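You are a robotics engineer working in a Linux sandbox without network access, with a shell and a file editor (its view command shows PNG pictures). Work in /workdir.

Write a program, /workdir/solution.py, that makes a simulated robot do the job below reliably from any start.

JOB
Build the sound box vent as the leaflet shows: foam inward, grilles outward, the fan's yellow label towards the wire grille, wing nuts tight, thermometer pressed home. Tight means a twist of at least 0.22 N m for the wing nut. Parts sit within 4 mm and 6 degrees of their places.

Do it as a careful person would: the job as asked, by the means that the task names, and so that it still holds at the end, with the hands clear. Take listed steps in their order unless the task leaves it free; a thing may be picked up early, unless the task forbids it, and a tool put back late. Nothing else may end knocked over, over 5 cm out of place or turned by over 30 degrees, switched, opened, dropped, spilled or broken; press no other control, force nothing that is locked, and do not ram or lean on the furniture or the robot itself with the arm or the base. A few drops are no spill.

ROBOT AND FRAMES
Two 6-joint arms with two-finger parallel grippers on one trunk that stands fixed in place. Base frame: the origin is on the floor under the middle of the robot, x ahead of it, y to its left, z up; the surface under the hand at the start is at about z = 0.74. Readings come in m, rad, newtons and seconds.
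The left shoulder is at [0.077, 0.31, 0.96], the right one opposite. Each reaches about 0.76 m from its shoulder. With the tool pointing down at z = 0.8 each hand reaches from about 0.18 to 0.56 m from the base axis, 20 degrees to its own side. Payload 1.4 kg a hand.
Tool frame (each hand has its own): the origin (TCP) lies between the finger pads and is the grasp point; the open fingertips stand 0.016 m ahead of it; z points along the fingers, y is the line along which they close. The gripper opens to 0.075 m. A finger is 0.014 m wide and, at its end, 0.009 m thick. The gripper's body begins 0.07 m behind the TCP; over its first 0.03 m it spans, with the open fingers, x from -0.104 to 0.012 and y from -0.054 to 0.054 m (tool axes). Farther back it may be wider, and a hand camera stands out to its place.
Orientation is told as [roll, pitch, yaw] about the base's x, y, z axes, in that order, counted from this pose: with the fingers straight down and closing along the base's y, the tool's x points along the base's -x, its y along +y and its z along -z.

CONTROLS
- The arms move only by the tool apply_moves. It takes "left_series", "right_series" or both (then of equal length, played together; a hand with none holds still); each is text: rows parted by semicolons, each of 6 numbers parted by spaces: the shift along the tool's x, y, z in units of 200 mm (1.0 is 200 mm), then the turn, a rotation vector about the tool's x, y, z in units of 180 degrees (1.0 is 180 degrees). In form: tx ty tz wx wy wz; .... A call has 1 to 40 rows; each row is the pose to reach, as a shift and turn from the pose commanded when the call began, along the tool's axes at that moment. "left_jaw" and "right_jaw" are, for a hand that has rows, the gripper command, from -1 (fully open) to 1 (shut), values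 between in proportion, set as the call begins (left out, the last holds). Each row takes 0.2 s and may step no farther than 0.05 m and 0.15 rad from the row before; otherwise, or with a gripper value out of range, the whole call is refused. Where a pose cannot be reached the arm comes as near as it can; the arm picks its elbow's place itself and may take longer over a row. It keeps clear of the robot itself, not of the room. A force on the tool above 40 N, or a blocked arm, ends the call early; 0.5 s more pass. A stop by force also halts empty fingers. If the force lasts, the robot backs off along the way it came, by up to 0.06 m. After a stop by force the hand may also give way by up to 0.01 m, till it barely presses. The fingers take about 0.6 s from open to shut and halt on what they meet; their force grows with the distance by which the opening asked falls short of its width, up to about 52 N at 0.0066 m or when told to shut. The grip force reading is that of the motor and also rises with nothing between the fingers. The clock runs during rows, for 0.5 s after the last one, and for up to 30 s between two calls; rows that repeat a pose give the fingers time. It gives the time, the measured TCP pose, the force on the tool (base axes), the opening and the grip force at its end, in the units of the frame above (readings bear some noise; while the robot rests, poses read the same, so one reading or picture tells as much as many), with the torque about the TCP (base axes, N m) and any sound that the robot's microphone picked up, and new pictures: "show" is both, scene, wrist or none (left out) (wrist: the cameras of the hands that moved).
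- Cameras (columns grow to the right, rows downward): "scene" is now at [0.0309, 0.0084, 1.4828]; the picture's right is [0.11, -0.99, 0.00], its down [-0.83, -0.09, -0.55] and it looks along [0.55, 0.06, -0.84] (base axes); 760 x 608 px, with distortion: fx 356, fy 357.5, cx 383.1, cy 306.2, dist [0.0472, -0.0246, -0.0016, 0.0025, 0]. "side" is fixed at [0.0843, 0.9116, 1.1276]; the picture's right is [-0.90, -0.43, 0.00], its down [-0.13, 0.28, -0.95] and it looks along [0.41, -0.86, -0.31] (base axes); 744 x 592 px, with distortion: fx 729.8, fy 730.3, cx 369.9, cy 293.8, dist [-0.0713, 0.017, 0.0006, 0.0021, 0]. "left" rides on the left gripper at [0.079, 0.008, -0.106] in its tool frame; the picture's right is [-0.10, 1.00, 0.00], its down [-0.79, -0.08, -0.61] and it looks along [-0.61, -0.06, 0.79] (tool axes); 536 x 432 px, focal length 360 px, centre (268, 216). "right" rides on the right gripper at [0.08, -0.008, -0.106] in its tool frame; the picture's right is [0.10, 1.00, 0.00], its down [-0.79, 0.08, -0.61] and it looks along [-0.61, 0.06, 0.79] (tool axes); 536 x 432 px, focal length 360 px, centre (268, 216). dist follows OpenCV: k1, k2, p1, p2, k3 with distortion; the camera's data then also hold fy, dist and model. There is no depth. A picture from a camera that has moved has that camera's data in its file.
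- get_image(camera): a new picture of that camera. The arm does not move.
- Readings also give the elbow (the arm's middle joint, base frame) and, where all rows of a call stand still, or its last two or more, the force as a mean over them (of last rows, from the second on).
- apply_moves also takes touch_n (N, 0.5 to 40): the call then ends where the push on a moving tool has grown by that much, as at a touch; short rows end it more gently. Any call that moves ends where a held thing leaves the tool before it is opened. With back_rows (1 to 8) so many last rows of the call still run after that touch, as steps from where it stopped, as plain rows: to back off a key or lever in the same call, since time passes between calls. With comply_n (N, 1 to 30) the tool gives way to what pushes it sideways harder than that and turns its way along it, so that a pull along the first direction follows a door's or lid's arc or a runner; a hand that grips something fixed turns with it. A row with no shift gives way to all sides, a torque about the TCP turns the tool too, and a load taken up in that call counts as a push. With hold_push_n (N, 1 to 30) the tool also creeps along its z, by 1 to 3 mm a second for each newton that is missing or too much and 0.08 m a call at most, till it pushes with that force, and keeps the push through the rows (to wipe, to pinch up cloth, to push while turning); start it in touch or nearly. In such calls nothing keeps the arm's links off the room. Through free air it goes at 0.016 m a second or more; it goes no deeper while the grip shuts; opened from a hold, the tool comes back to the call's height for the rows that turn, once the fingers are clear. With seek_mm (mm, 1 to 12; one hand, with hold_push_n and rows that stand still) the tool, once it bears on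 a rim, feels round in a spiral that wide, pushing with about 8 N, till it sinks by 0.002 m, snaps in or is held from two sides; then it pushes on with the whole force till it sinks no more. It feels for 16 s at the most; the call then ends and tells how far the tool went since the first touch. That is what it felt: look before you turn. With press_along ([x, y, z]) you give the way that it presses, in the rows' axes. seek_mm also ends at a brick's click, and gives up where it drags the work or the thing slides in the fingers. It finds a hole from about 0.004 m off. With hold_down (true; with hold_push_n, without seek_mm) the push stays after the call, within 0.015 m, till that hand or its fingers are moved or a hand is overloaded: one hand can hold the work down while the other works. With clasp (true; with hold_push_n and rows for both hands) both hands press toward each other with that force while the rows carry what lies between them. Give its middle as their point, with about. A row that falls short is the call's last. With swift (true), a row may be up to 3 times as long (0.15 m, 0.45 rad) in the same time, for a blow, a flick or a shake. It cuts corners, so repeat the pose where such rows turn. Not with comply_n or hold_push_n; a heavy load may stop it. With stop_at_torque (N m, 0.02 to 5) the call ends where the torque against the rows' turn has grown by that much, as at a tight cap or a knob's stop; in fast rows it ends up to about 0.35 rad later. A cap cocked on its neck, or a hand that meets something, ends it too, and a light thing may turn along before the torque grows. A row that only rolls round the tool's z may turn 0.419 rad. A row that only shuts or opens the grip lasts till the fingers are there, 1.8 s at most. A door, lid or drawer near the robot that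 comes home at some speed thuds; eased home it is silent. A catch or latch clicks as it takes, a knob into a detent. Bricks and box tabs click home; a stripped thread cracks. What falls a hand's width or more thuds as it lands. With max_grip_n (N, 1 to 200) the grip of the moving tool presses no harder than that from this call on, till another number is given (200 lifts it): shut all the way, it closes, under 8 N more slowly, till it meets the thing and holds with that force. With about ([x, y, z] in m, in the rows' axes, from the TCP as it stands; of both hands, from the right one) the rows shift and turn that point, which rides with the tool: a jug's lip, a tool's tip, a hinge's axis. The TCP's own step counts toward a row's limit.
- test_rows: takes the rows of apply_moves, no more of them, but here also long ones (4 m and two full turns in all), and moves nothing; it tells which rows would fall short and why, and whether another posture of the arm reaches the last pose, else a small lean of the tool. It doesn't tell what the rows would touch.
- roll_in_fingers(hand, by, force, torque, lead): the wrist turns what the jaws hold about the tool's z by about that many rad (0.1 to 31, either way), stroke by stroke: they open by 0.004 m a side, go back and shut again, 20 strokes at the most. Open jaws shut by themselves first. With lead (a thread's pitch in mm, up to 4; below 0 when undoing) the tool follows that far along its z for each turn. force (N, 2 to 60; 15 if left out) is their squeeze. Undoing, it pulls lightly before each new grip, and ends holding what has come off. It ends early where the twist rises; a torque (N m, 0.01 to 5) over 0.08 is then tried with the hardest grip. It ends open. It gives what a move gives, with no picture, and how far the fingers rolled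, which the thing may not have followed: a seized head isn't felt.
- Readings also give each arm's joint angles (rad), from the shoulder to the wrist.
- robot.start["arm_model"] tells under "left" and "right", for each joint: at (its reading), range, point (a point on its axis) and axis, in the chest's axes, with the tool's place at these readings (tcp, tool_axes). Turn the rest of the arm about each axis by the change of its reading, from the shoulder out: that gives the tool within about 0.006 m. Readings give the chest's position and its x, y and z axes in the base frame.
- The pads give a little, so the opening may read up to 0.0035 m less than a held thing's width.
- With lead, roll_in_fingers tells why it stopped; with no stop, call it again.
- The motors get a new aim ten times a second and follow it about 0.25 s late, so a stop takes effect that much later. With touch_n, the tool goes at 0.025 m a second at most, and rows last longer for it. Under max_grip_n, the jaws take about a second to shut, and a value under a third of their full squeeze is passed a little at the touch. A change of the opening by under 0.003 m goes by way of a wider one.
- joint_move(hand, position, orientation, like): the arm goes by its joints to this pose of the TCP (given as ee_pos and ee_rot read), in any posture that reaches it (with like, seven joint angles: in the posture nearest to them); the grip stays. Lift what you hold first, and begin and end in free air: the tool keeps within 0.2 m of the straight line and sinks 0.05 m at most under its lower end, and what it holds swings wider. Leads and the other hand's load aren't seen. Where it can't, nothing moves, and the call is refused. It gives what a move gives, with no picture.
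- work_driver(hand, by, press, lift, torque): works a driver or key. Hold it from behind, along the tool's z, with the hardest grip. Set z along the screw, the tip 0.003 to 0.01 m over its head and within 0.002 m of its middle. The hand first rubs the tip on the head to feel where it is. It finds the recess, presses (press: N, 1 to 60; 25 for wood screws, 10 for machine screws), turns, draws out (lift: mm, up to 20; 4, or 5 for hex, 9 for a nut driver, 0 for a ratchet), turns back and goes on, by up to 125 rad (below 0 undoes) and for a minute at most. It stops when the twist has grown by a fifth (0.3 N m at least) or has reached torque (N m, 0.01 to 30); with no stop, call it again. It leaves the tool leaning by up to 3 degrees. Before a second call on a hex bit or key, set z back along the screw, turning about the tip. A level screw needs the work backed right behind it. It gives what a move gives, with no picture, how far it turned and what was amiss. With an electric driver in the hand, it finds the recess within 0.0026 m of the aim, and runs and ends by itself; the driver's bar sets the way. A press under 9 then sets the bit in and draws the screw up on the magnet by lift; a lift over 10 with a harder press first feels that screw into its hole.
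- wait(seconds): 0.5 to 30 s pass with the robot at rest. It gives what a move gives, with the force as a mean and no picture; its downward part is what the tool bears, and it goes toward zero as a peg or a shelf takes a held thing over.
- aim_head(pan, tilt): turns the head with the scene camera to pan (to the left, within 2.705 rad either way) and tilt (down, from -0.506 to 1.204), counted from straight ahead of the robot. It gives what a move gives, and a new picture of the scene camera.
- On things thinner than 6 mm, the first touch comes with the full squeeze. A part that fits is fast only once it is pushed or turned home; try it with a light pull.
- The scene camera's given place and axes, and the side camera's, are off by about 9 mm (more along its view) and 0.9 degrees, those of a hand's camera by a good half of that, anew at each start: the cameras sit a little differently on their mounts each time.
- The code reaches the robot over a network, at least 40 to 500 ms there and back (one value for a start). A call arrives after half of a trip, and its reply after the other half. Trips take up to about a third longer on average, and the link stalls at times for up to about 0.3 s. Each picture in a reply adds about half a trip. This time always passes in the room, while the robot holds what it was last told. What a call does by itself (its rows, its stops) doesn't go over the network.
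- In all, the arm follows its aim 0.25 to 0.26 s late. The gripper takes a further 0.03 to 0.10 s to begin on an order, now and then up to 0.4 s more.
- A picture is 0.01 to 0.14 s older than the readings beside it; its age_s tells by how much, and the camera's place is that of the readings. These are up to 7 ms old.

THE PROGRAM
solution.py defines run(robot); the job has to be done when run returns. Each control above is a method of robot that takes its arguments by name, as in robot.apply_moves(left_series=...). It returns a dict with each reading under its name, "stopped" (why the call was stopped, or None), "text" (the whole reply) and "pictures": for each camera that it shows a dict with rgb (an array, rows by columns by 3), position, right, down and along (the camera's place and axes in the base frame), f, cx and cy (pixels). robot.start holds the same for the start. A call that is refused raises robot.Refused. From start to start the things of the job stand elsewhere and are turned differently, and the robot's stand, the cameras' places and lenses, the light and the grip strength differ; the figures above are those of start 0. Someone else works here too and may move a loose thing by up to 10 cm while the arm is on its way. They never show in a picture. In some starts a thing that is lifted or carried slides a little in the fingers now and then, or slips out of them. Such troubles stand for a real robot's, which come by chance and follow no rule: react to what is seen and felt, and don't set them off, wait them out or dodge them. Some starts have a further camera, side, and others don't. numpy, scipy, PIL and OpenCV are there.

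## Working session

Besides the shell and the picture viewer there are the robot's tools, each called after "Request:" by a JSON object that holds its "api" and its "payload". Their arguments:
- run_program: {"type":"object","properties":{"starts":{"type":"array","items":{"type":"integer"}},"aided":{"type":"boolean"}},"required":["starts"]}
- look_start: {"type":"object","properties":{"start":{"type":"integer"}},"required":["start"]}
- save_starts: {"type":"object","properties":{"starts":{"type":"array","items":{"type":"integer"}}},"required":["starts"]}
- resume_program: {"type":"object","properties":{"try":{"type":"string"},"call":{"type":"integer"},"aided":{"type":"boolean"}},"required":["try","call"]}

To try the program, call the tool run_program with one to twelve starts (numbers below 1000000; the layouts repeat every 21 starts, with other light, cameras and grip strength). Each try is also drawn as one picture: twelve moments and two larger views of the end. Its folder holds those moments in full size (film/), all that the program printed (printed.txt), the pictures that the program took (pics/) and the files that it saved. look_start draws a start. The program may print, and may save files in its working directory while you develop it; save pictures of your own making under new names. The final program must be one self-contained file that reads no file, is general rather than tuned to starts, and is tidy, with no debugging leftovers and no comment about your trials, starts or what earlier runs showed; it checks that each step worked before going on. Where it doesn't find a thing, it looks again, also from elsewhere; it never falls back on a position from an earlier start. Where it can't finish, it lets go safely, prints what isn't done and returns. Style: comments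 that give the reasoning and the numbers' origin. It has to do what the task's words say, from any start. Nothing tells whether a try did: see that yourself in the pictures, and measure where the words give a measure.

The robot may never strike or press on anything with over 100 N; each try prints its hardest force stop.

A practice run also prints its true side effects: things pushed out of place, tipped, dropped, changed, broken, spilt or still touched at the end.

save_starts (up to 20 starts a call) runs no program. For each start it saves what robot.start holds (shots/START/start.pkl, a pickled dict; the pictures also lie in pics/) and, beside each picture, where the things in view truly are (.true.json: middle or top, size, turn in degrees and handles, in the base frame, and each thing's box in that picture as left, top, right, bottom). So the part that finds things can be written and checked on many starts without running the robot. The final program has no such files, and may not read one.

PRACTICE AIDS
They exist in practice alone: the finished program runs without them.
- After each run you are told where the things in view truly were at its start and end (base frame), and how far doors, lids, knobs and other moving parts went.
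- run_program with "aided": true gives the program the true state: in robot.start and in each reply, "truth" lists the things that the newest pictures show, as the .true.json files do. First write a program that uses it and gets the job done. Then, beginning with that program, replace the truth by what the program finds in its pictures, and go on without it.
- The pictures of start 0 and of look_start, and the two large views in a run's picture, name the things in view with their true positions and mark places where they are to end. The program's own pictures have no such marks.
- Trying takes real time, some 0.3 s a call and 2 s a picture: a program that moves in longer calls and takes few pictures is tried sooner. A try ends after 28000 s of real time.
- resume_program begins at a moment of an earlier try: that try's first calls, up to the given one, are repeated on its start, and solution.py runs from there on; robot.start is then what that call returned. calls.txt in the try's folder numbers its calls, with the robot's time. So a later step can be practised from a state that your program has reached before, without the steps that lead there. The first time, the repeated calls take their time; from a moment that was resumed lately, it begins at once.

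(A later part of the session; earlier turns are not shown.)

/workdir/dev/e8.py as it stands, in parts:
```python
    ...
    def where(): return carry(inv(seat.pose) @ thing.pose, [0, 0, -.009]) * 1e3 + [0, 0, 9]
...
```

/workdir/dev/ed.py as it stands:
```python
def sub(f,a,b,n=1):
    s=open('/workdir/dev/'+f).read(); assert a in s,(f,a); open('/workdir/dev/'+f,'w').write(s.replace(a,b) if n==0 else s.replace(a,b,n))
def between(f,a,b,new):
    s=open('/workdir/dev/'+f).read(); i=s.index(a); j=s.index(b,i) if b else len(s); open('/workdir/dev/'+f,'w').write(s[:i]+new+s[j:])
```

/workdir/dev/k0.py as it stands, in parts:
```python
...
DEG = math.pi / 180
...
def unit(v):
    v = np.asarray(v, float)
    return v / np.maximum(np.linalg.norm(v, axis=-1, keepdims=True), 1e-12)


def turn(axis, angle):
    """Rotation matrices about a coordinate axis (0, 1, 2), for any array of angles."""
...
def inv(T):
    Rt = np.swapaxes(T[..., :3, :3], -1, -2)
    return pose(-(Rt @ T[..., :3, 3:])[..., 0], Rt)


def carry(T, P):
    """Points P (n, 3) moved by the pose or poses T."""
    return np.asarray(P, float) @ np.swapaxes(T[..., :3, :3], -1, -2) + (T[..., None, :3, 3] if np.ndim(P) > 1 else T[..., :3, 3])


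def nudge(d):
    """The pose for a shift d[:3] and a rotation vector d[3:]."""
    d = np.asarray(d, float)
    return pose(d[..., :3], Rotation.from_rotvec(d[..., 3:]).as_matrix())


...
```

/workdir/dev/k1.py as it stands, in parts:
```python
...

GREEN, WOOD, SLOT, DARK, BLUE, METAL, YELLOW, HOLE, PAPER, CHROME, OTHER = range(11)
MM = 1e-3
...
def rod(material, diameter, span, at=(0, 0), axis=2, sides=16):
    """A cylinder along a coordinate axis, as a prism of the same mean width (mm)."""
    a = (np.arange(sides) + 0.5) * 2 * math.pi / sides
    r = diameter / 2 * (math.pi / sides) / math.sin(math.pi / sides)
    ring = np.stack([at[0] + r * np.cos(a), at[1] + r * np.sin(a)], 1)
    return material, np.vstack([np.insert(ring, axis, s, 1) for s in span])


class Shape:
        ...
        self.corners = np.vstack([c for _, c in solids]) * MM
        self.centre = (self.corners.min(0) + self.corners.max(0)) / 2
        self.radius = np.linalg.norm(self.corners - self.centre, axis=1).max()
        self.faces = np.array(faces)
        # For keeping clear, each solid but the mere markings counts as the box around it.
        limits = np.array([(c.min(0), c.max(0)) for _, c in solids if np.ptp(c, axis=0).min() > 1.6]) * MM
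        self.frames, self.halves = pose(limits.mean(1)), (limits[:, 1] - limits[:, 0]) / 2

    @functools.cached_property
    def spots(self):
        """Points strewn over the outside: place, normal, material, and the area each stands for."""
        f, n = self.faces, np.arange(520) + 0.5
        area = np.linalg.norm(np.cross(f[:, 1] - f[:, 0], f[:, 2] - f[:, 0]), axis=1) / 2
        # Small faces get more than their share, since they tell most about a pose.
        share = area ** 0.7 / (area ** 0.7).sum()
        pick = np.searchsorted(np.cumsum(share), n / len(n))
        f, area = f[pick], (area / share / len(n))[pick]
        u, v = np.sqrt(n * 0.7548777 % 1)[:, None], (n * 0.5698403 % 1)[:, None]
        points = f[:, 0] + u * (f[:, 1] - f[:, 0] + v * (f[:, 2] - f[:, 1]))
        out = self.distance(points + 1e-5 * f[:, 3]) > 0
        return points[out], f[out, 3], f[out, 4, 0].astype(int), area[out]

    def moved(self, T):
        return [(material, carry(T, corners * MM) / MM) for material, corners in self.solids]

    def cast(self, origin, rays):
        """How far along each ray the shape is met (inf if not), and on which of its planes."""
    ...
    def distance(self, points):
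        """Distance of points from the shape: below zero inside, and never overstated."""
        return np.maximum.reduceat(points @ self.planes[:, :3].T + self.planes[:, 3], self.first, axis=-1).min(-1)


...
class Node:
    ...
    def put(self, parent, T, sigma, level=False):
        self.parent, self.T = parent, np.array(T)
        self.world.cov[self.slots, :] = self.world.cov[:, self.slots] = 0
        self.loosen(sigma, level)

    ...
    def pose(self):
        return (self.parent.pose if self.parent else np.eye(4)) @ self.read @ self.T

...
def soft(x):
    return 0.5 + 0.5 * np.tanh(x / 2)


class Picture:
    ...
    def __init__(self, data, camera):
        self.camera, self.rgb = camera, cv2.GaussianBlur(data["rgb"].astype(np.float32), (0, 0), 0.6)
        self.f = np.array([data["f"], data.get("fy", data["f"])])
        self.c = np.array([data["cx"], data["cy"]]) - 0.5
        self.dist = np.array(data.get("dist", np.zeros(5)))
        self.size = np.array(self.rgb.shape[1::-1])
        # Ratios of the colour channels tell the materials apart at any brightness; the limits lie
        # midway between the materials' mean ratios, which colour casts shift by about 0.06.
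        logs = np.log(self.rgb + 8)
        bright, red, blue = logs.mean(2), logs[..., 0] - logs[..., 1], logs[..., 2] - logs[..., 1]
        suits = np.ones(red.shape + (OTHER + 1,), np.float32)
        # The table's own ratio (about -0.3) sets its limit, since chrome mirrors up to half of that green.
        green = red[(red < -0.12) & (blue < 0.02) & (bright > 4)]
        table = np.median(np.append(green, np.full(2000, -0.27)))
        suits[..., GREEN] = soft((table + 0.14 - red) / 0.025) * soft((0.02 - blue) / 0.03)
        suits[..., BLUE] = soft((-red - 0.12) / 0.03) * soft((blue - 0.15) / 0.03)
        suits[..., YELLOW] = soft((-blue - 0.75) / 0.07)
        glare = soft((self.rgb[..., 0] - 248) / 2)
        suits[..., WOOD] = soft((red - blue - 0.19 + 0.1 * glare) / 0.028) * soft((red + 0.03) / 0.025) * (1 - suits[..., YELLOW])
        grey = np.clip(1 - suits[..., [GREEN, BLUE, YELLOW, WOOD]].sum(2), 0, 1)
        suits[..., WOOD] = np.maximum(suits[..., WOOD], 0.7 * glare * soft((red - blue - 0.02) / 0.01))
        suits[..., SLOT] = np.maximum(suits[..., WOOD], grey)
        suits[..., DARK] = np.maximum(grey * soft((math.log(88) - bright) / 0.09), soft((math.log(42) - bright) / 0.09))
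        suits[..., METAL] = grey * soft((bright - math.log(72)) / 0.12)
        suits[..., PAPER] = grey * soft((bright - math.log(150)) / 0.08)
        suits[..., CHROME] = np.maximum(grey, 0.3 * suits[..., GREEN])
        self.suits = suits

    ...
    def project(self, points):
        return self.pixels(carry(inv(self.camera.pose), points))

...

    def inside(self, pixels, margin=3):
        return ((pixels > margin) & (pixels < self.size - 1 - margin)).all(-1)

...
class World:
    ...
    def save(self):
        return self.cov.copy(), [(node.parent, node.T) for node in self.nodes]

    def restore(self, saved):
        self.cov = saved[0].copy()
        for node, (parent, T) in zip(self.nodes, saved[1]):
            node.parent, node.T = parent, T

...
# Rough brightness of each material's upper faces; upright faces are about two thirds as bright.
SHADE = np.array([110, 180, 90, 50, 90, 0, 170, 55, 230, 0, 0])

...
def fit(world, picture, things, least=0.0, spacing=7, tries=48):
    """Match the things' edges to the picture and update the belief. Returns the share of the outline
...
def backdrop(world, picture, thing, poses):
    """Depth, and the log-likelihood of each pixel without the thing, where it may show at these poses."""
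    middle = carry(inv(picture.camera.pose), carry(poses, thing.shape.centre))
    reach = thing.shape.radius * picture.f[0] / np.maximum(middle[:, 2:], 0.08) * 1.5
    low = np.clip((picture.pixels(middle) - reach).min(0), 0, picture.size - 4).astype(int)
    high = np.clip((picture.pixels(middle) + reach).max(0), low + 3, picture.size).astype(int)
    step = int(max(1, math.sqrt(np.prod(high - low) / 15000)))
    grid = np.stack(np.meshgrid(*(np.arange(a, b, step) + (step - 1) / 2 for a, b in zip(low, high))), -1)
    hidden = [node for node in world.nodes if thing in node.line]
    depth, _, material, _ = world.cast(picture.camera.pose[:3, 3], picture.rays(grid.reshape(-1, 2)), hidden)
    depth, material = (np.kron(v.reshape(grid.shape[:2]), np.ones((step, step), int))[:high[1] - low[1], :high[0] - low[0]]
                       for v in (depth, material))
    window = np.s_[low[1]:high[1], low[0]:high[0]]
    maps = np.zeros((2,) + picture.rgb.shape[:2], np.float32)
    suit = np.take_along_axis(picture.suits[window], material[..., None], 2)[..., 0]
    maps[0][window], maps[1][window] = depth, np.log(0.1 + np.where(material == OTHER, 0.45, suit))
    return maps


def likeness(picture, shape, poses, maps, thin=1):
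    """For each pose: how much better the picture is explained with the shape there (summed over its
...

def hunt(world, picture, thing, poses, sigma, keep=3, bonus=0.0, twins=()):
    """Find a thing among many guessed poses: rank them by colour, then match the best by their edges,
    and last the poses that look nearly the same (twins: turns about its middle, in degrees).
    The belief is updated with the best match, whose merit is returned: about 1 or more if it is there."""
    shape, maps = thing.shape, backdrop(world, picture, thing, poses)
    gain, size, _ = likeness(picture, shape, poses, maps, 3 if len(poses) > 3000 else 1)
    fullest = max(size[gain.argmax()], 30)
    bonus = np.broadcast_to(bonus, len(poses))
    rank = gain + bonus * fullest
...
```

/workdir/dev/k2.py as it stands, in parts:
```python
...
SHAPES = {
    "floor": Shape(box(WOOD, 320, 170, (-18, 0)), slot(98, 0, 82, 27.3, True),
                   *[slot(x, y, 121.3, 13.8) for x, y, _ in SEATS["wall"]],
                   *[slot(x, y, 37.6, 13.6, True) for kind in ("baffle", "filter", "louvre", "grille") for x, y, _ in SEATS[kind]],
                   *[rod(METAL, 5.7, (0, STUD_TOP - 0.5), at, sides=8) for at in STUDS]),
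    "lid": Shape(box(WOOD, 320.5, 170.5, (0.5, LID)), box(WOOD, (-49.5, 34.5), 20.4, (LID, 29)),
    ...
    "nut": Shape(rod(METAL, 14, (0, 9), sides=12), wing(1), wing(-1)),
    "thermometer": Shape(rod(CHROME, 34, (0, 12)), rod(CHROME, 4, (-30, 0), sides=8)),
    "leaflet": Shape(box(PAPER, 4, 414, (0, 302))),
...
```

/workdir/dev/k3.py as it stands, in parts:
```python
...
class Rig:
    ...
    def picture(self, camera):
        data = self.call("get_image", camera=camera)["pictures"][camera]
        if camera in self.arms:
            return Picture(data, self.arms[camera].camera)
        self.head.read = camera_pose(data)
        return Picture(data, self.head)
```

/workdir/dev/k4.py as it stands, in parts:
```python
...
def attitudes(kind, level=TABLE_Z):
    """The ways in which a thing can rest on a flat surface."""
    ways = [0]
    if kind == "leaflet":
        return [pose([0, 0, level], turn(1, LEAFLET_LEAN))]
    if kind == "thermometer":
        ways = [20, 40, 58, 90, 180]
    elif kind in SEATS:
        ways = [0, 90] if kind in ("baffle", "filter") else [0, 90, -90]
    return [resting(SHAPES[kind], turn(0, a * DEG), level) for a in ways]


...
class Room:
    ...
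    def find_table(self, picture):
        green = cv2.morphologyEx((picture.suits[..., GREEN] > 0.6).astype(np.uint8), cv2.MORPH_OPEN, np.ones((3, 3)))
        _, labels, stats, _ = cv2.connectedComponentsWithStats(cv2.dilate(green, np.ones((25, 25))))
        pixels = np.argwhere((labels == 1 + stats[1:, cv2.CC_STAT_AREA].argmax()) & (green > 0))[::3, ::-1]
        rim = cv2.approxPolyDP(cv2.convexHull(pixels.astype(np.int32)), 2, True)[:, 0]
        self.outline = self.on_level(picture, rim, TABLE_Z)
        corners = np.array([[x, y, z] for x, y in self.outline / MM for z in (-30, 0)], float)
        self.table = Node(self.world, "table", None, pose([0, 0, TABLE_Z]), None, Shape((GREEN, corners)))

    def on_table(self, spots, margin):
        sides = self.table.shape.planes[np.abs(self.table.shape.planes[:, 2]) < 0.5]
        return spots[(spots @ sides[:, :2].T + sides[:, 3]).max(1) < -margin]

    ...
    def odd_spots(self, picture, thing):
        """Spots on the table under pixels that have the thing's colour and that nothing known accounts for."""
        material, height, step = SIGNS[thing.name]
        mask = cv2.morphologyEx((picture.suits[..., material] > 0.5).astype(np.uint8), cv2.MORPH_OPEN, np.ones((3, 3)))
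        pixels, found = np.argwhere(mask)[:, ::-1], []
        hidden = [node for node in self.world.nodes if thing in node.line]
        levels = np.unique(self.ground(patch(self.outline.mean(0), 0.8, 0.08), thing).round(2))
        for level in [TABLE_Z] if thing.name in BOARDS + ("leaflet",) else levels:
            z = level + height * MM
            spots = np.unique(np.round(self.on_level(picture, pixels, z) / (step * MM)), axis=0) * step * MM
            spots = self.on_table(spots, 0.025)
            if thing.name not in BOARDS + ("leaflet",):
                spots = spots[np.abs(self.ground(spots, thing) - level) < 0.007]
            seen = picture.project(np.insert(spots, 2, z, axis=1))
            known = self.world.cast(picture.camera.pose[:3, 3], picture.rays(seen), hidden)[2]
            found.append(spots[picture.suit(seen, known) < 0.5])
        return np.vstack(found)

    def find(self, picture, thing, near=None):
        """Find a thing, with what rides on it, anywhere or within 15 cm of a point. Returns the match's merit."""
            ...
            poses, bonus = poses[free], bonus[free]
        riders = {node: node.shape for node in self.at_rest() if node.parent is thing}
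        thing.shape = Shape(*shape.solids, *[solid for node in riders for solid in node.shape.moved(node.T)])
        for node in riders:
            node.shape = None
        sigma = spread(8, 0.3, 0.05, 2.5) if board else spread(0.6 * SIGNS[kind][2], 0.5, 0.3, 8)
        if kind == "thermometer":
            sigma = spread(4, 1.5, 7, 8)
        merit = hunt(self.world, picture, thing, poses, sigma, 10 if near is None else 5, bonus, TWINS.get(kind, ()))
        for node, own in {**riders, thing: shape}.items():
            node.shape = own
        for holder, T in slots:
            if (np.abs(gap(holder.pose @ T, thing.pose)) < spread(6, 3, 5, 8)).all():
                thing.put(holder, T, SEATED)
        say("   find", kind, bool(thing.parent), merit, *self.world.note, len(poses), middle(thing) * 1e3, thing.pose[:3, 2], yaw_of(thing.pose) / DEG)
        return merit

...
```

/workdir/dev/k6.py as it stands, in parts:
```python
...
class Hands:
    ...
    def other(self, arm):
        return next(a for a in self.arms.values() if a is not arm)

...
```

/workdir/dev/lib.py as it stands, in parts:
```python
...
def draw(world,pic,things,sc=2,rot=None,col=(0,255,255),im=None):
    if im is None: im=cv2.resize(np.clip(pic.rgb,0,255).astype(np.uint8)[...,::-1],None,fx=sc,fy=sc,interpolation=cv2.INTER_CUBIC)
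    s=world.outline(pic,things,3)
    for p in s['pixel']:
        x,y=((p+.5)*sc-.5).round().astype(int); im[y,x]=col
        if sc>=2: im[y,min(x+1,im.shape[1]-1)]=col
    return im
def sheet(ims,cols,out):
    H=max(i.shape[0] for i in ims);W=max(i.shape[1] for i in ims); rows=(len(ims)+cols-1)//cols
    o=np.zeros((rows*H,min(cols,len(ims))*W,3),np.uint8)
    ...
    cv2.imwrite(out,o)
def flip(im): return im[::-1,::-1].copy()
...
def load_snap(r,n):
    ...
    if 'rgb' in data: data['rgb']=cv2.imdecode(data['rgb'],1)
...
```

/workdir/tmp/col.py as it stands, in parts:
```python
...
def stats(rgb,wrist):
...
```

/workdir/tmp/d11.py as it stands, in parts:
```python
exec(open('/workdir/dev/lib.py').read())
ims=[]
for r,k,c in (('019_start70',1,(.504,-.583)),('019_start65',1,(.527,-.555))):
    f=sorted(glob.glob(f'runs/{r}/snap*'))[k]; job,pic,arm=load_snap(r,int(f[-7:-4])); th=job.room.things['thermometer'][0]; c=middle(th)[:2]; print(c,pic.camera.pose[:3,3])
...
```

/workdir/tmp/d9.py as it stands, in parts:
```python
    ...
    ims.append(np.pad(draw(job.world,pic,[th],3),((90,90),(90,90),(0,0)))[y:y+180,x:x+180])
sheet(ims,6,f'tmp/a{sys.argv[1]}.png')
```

View /workdir/tmp/a.png

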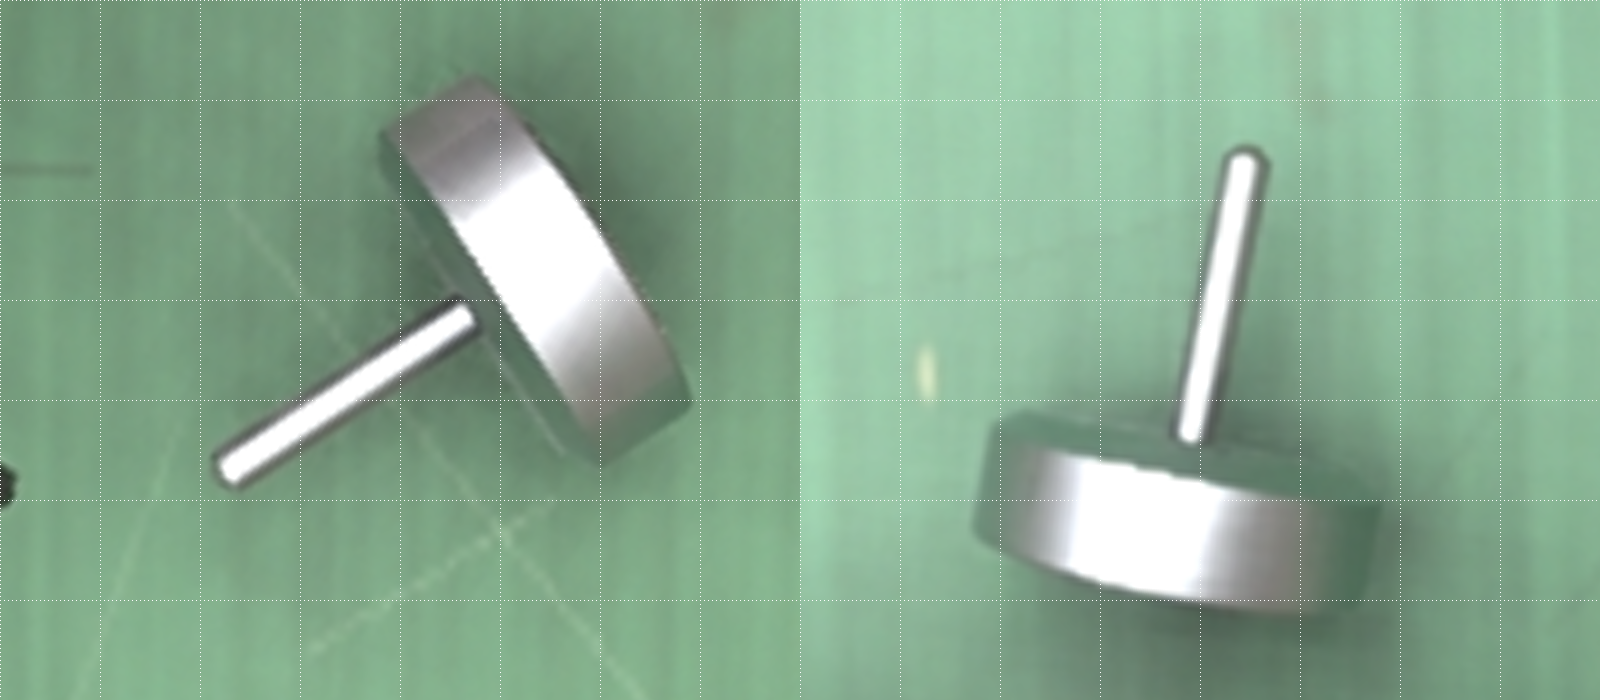

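```bash
cd /workdir; export OMP_NUM_THREADS=1 OPENBLAS_NUM_THREADS=1; python - <<'E'
exec(open('/workdir/dev/ed.py').read())
sub('k2.py','Shape(rod(CHROME, 34, (0, 12)), rod(CHROME, 4, (-30, 0), sides=8))','Shape(rod(CHROME, 39.5, (0, 11.3), sides=20), rod(DIAL, 37, (10.5, 11.32)), rod(CHROME, 4.9, (-30, 0), sides=8))')
sub('k1.py','HOLE, PAPER, CHROME, OTHER = range(11)','HOLE, PAPER, DIAL, CHROME, OTHER = range(12)')
sub('k1.py','55, 230, 0, 0])','55, 230, 0, 0, 0])')
sub('k1.py','suits[..., CHROME] = np.maximum(grey, 0.3 * suits[..., GREEN])','''suits[..., DIAL] = (1 - suits[..., GREEN]) * soft((bright - math.log(95)) / 0.1)
        suits[..., CHROME] = np.maximum(grey, 0.45 * suits[..., GREEN])
        # Beyond the table, and on the robot, most is grey.
        self.unknown = 0.45 + 0.5 * np.clip(grey - suits[..., PAPER], 0, 1)
        self.edge_maps = {}''')
sub('k1.py','''    def inside(self, pixels''','''    def edges(self, reach):
        """For six directions: how much more of an edge lies within reach of each pixel than is usual around it."""
        if reach not in self.edge_maps:
            dx, dy = (cv2.Sobel(self.rgb, -1, k, 1 - k) / 4 / (self.rgb.mean(2, keepdims=True) + 30) for k in (1, 0))
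            steep, maps = (dx * dx + dy * dy).mean(2) + 1e-9, []
            for angle in np.arange(6) * math.pi / 6:
                across = ((dx * math.cos(angle) + dy * math.sin(angle)) ** 2).mean(2)
                edge = (1 - np.exp(-across / 0.1 ** 2)) * (across / steep) ** 4
                edge = cv2.blur(cv2.dilate(edge, np.ones((reach | 1,) * 2)), (reach | 1,) * 2)
                maps.append(edge - 0.7 * cv2.blur(edge, (4 * reach + 15,) * 2))
            self.edge_maps[reach] = np.array(maps)
        return self.edge_maps[reach]

    def inside(self, pixels''')
sub('k1.py','''    def moved(self, T):''','''    @functools.cached_property
    def seams(self):
        """Points strewn along the edges: place, direction, and the normals of the two faces."""
        e, n = self.edges, (np.arange(200) + 0.5) / 200
        length = np.linalg.norm(e[:, 1] - e[:, 0], axis=1)
        e = e[np.searchsorted(np.cumsum(length) / length.sum(), n)]
        points = e[:, 0] + (e[:, 1] - e[:, 0]) * (n * 123.607 % 1)[:, None]
        out = self.distance(points + 1e-5 * (e[:, 2] + e[:, 3])) > 0
        return points[out], unit(e[:, 1] - e[:, 0])[out], e[out, 2], e[out, 3]

    def moved(self, T):''')
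sub('k1.py','np.where(material == OTHER, 0.45, suit)','np.where(material == OTHER, picture.unknown[window], suit)')
between('k1.py','def hunt(',None,'''def edginess(picture, shape, poses, maps, reach):
    """For each pose: how well the picture shows edges within reach (pixels) of the shape's own."""
    points, ways, one, two = shape.seams
    T = inv(picture.camera.pose) @ poses
    a, b = (carry(inv(T), np.zeros(3)) @ normals.T > (points * normals).sum(1) for normals in (one, two))
    which, spot = np.nonzero((a != b) | (a & ((one * two).sum(1) < 0.6)))
    X = carry(T, points)[which, spot]
    pixel = picture.pixels(X)
    along = picture.pixels(X + 1e-3 * (T[which, :3, :3] @ ways[spot, :, None])[..., 0]) - pixel
    x, y = np.clip(np.rint(pixel), 0, picture.size - 1).astype(int).T
    length = np.linalg.norm(along, axis=1) * picture.inside(pixel, 0) * (X[:, 2] < maps[0, y, x] + 0.006)
    found = picture.edges(reach)[np.rint(np.arctan2(along[:, 0], -along[:, 1]) * 6 / math.pi).astype(int) % 6, y, x]
    return np.bincount(which, found * length, len(T)) / (np.bincount(which, length, len(T)) + 1)


def distinct(shape, poses, rank, count):
    """The numbers of the best poses that differ from each other."""
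    marks, rank, chosen = carry(poses, shape.centre + 0.6 * shape.radius * np.eye(3)), rank.copy(), []
    while len(chosen) < count and np.isfinite(rank.max()):
        chosen.append(k := rank.argmax())
        # A pose's neighbours lose some rank, so that other places get their turn too.
        rank -= 0.1 * abs(rank[k]) * (np.linalg.norm((marks - marks[k]).mean(1), axis=1) < shape.radius)
        rank[np.linalg.norm(marks - marks[k], axis=2).max(1) < 0.25 * shape.radius + 0.003] = -np.inf
    return chosen


def hunt(world, picture, thing, poses, sigma, keep=3, bonus=0.0, twins=()):
    """Find a thing among many guessed poses: rank them by colour, then by edges too; improve the best by
    trial; match the best of those exactly, and last the poses that look nearly the same (twins: turns about
    its middle, in degrees). The belief is updated with the best match, whose merit is returned."""
    shape, maps = thing.shape, backdrop(world, picture, thing, poses)
    gain, size, _ = likeness(picture, shape, poses, maps, 4)
    fullest = max(size[gain.argmax()], 30)
    blur = sigma[0] * picture.f[0] / np.linalg.norm(poses[gain.argmax(), :3, 3] - picture.camera.pose[:3, 3])
    chosen = np.argsort(-gain - bonus * fullest)[:5000]
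    poses, bonus = poses[chosen], np.broadcast_to(bonus, len(poses))[chosen]

    def worth(T, scale):
        gain, size, _ = likeness(picture, shape, T, maps, 2)
        return gain + 4 * size * edginess(picture, shape, T, maps, int(np.clip(scale * blur, 1, 9)) | 1)

    chosen = distinct(shape, poses, worth(poses, 1) + bonus * fullest, 8 * keep)
    poses, bonus = poses[chosen], bonus[chosen]
    for scale in (1, 0.7, 0.4, 0.25):
        steps = world.random.normal(size=(len(poses), 30, 6)) * sigma * np.linspace(0, scale, 30)[:, None]
        middles = pose(carry(poses, shape.centre))[:, None]
        near = middles @ nudge(steps.reshape(-1, 6)).reshape(-1, 30, 4, 4) @ inv(middles) @ poses[:, None]
        rank = worth(near.reshape(-1, 4, 4), scale).reshape(-1, 30)
        poses = near[range(len(poses)), rank.argmax(1)]
    start, results = world.save(), []

    def match(T, extra):
        thing.put(None, T, 0.7 * sigma, level=True)
        share = fit(world, picture, [thing], tries=12)
        colour, seen, _ = likeness(picture, shape, thing.pose[None], maps)
        merit = (colour[0] + 4 * (share - 0.25) * seen[0]) / (seen[0] + 0.3 * fullest)
        results.append((merit + extra, extra, thing.pose, world.save(), (share, colour[0], seen[0])))
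        world.restore(start)

    for k in distinct(shape, poses, rank.max(1) + bonus * fullest, keep):
        match(poses[k], bonus[k])
    _, extra, T = max(results, key=lambda r: r[0])[:3]
    for angle in twins:
        middle = pose(carry(T, shape.centre))
        match(middle @ pose(R=turn(2, angle * DEG)) @ inv(middle) @ T, extra)
    best = max(results, key=lambda r: r[0])
    world.restore(best[3])
    world.note = best[4], [round(r[0], 2) for r in results]  # DEV
    return best[0] - best[1]
''')
sub('k4.py','ways = [20, 40, 58, 90, 180]','ways = [10, 35, 60, 95, 180]')
sub('k4.py','10 if near is None else 5','6 if near is None else 4')
sub('k4.py','''        pixels = np.argwhere((labels == 1 + stats[1:, cv2.CC_STAT_AREA].argmax()) & (green > 0))[::3, ::-1]
''','''        # The rim is drawn in by 5 px (12 mm), about what the camera's own error may put it out by.
        green = cv2.erode(green, np.ones((11, 11))) * (labels == 1 + stats[1:, cv2.CC_STAT_AREA].argmax())
        pixels = np.argwhere(green)[::3, ::-1]
''')
sub('k4.py','spots = self.on_table(spots, 0.025)','spots = self.on_table(spots, 0.005)')
E
cat >> dev/lib.py <<'E'
def refresh(job):
    for n in job.world.nodes:
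        if n.shape is not None and n.name not in SHAPES and n.shape.material.max()>=10 and not hasattr(n.shape,'ok'):
            n.shape.ok=1
            if n.name in('link','hand','camera','finger') and n.shape.material.max()==10: n.shape.material=np.where(n.shape.material==10,OTHER,n.shape.material)
    return job
E
cat > tmp/d10.py <<'E'
exec(open('/workdir/dev/lib.py').read())
ims=[]
P={'63':(.397,-.41),'64':(.441,-.421),'65':(.515,-.585),'70':(.504,-.58),'76':(.324,-.307)}
for s in sys.argv[2:]:
    r='019_start'+s; sn=sorted(glob.glob('runs/'+r+'/snap*'))[1:]
    for f in sn:
        job,pic,arm=load_snap(r,int(f[-7:-4])); refresh(job); th=job.room.things['thermometer'][0]
        t=job.room.table; c=t.shape.corners/MM; c[:,:2]-=20*np.sign(c[:,:2]-c[:,:2].mean(0)); t.shape=Shape((GREEN,c))
        t0=time.time(); job.room.find(pic,th,np.array(P[s]+(.76,))); x,y=np.clip(pic.project(middle(th))*1.5,0,pic.size*1.5).astype(int)
        ims.append(flip(np.pad(draw(job.world,pic,[th],1.5),((90,90),(90,90),(0,0)))[y:y+180,x:x+180]))
print(time.time()-t0)
sheet(ims,4,f'tmp/a{sys.argv[1]}.png')
E
cat > dev/join.py <<'E'
import cv2,numpy as np
a,b=cv2.imread('/workdir/tmp/a1.png'),cv2.imread('/workdir/tmp/a2.png'); H=max(len(a),len(b)); cv2.imwrite('/workdir/tmp/a.png',np.hstack([np.pad(i,((0,H-len(i)),(0,0),(0,0))) for i in(a,b)]))
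E
python tmp/d10.py 1 63 64 65 > tmp/o1.txt & python tmp/d10.py 2 70 76 > tmp/o2.txt; wait; cat tmp/o1.txt tmp/o2.txt | cut -c26-; python dev/join.py
```

```text
 2.33 (0.43 12711.59 5697.41) (2.33 1.69 2.12 2.19) 16680 [391.5 -406.7 763.5] [-0.0 0.0 1.0] 15.96
 1.71 (0.40 6122.24 3224.11) (1.36 1.39 1.71 1.34) 10680 [383.6 -369.4 758.3] [0.0 0.3 -1.0] 59.52
 1.75 (0.44 7214.29 4876.74) (1.71 1.73 1.75 1.69) 9912 [397.5 -410.1 763.0] [-0.2 0.0 1.0] -168.22
 2.34 (0.55 10242.82 5857.39) (2.19 2.31 2.34 2.34) 7944 [397.2 -405.8 764.6] [-0.2 -0.0 1.0] -146.21
 0.64 (0.30 2104.78 2382.84) (0.64 -0.25 -0.35 0.55) 3960 [433.8 -424.2 761.2] [0.7 0.7 -0.1] 137.11
 1.37 (0.49 1237.77 1583.24) (1.16 0.68 1.37 0.57) 8856 [433.0 -422.5 758.6] [0.7 0.7 -0.1] 133.10
 1.80 (0.41 6328.11 3456.04) (1.80 0.80 -0.69 0.77) 6552 [431.0 -421.5 761.1] [0.7 0.7 -0.1] 134.19
 1.38 (0.40 4016.46 3385.39) (1.38 1.31 0.53 0.49) 7512 [429.7 -422.4 760.1] [0.7 0.7 -0.0] 134.20
 1.43 (0.48 3252.69 2859.48) (1.43 1.00 -0.23 -0.18) 3600 [506.9 -584.8 760.5] [-0.2 1.0 -0.0] -168.92
 1.24 (0.46 3458.01 4098.87) (1.24 -0.02 0.25 1.17) 9264 [511.5 -582.7 760.7] [-0.2 1.0 -0.0] -167.89
 2.48 (0.56 10050.97 5171.10) (2.48 1.21 1.81 0.41) 7680 [507.5 -584.0 761.1] [-0.2 1.0 -0.1] -168.63
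 1.55 (0.40 4307.79 2856.62) (1.55 0.65 0.25 0.18) 6672 [504.6 -583.6 762.1] [-0.2 1.0 -0.0] -169.62

 1.86 (0.57 4169.55 2899.15) (1.86 1.04 -0.50 -0.32) 2880 [498.5 -577.3 761.2] [0.8 -0.5 -0.0] 56.89
 1.91 (0.54 3896.44 2844.29) (1.91 0.51 -0.65 0.23) 7200 [496.1 -578.5 760.0] [0.9 -0.5 -0.1] 58.03
 0.51 (0.41 92.70 4485.93) (0.51 0.45 -0.49 -0.40) 1320 [501.9 -581.8 761.4] [0.8 -0.5 -0.1] 57.07
 1.26 (0.49 2806.18 4573.58) (1.26 0.83 0.53 0.47) 4320 [501.2 -579.1 761.6] [0.9 -0.5 -0.1] 59.38
 2.21 (0.53 7579.47 4406.48) (2.21 1.30 1.34 1.19) 9552 [352.4 -305.2 753.1] [-0.9 0.1 0.5] -91.82
 2.40 (0.59 6807.17 3973.61) (2.40 0.65 0.85 1.19) 10800 [352.3 -306.6 752.4] [-0.9 0.1 0.5] -93.86
 2.41 (0.58 7699.56 4285.88) (2.41 0.90 1.19 0.24) 11112 [352.8 -306.1 751.8] [-0.9 0.1 0.5] -92.50
 2.91 (0.73 12184.74 5767.09) (2.91 2.85 1.38 2.89) 12720 [349.8 -302.8 751.9] [-0.8 -0.1 0.6] -76.63
```

View /workdir/tmp/a.png

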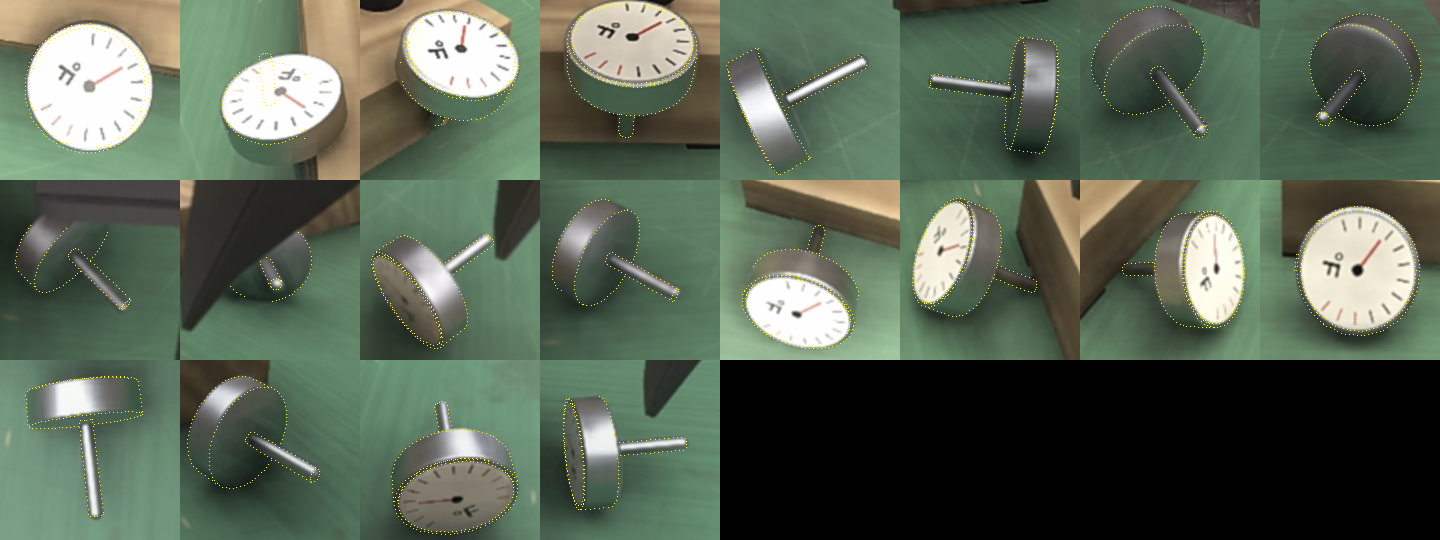

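```bash
cd /workdir; ls; wc -l dev/*.py; cat mk.sh; ls runs 2>/dev/null | tail -5
```

```text
dev
mk.sh
pics
runs
shots
solution.py
start0
tmp
    64 dev/base.py
    14 dev/crop.py
    14 dev/e1.py
     9 dev/e10.py
    23 dev/e2.py
    20 dev/e3.py
    33 dev/e4.py
    27 dev/e5.py
    12 dev/e6.py
    23 dev/e7.py
    30 dev/e8.py
    37 dev/e9.py
     4 dev/ed.py
     2 dev/join.py
   138 dev/k0.py
   512 dev/k1.py
    66 dev/k2.py
   262 dev/k3.py
   181 dev/k4.py
   202 dev/k5.py
   340 dev/k6.py
    83 dev/k7.py
    77 dev/lib.py
    68 dev/mock.py
    16 dev/mont.py
    11 dev/see.py
     5 dev/truth.py
    50 dev/xbot.py
    65 dev/xlog.py
  2388 total
#!/bin/bash
# mk.sh LAST [try call]
cd /workdir; cat dev/k[0-9].py dev/xlog.py > solution.py
echo "LAST = ${1:-99}" >> solution.py
if [ -n "$2" ]; then echo "RESUME = ('$2', $3)" >> solution.py; else echo "RESUME = None" >> solution.py; fi
python -c "import ast;ast.parse(open('solution.py').read())"
019_start68
019_start70
019_start71
019_start76
019_start82
```

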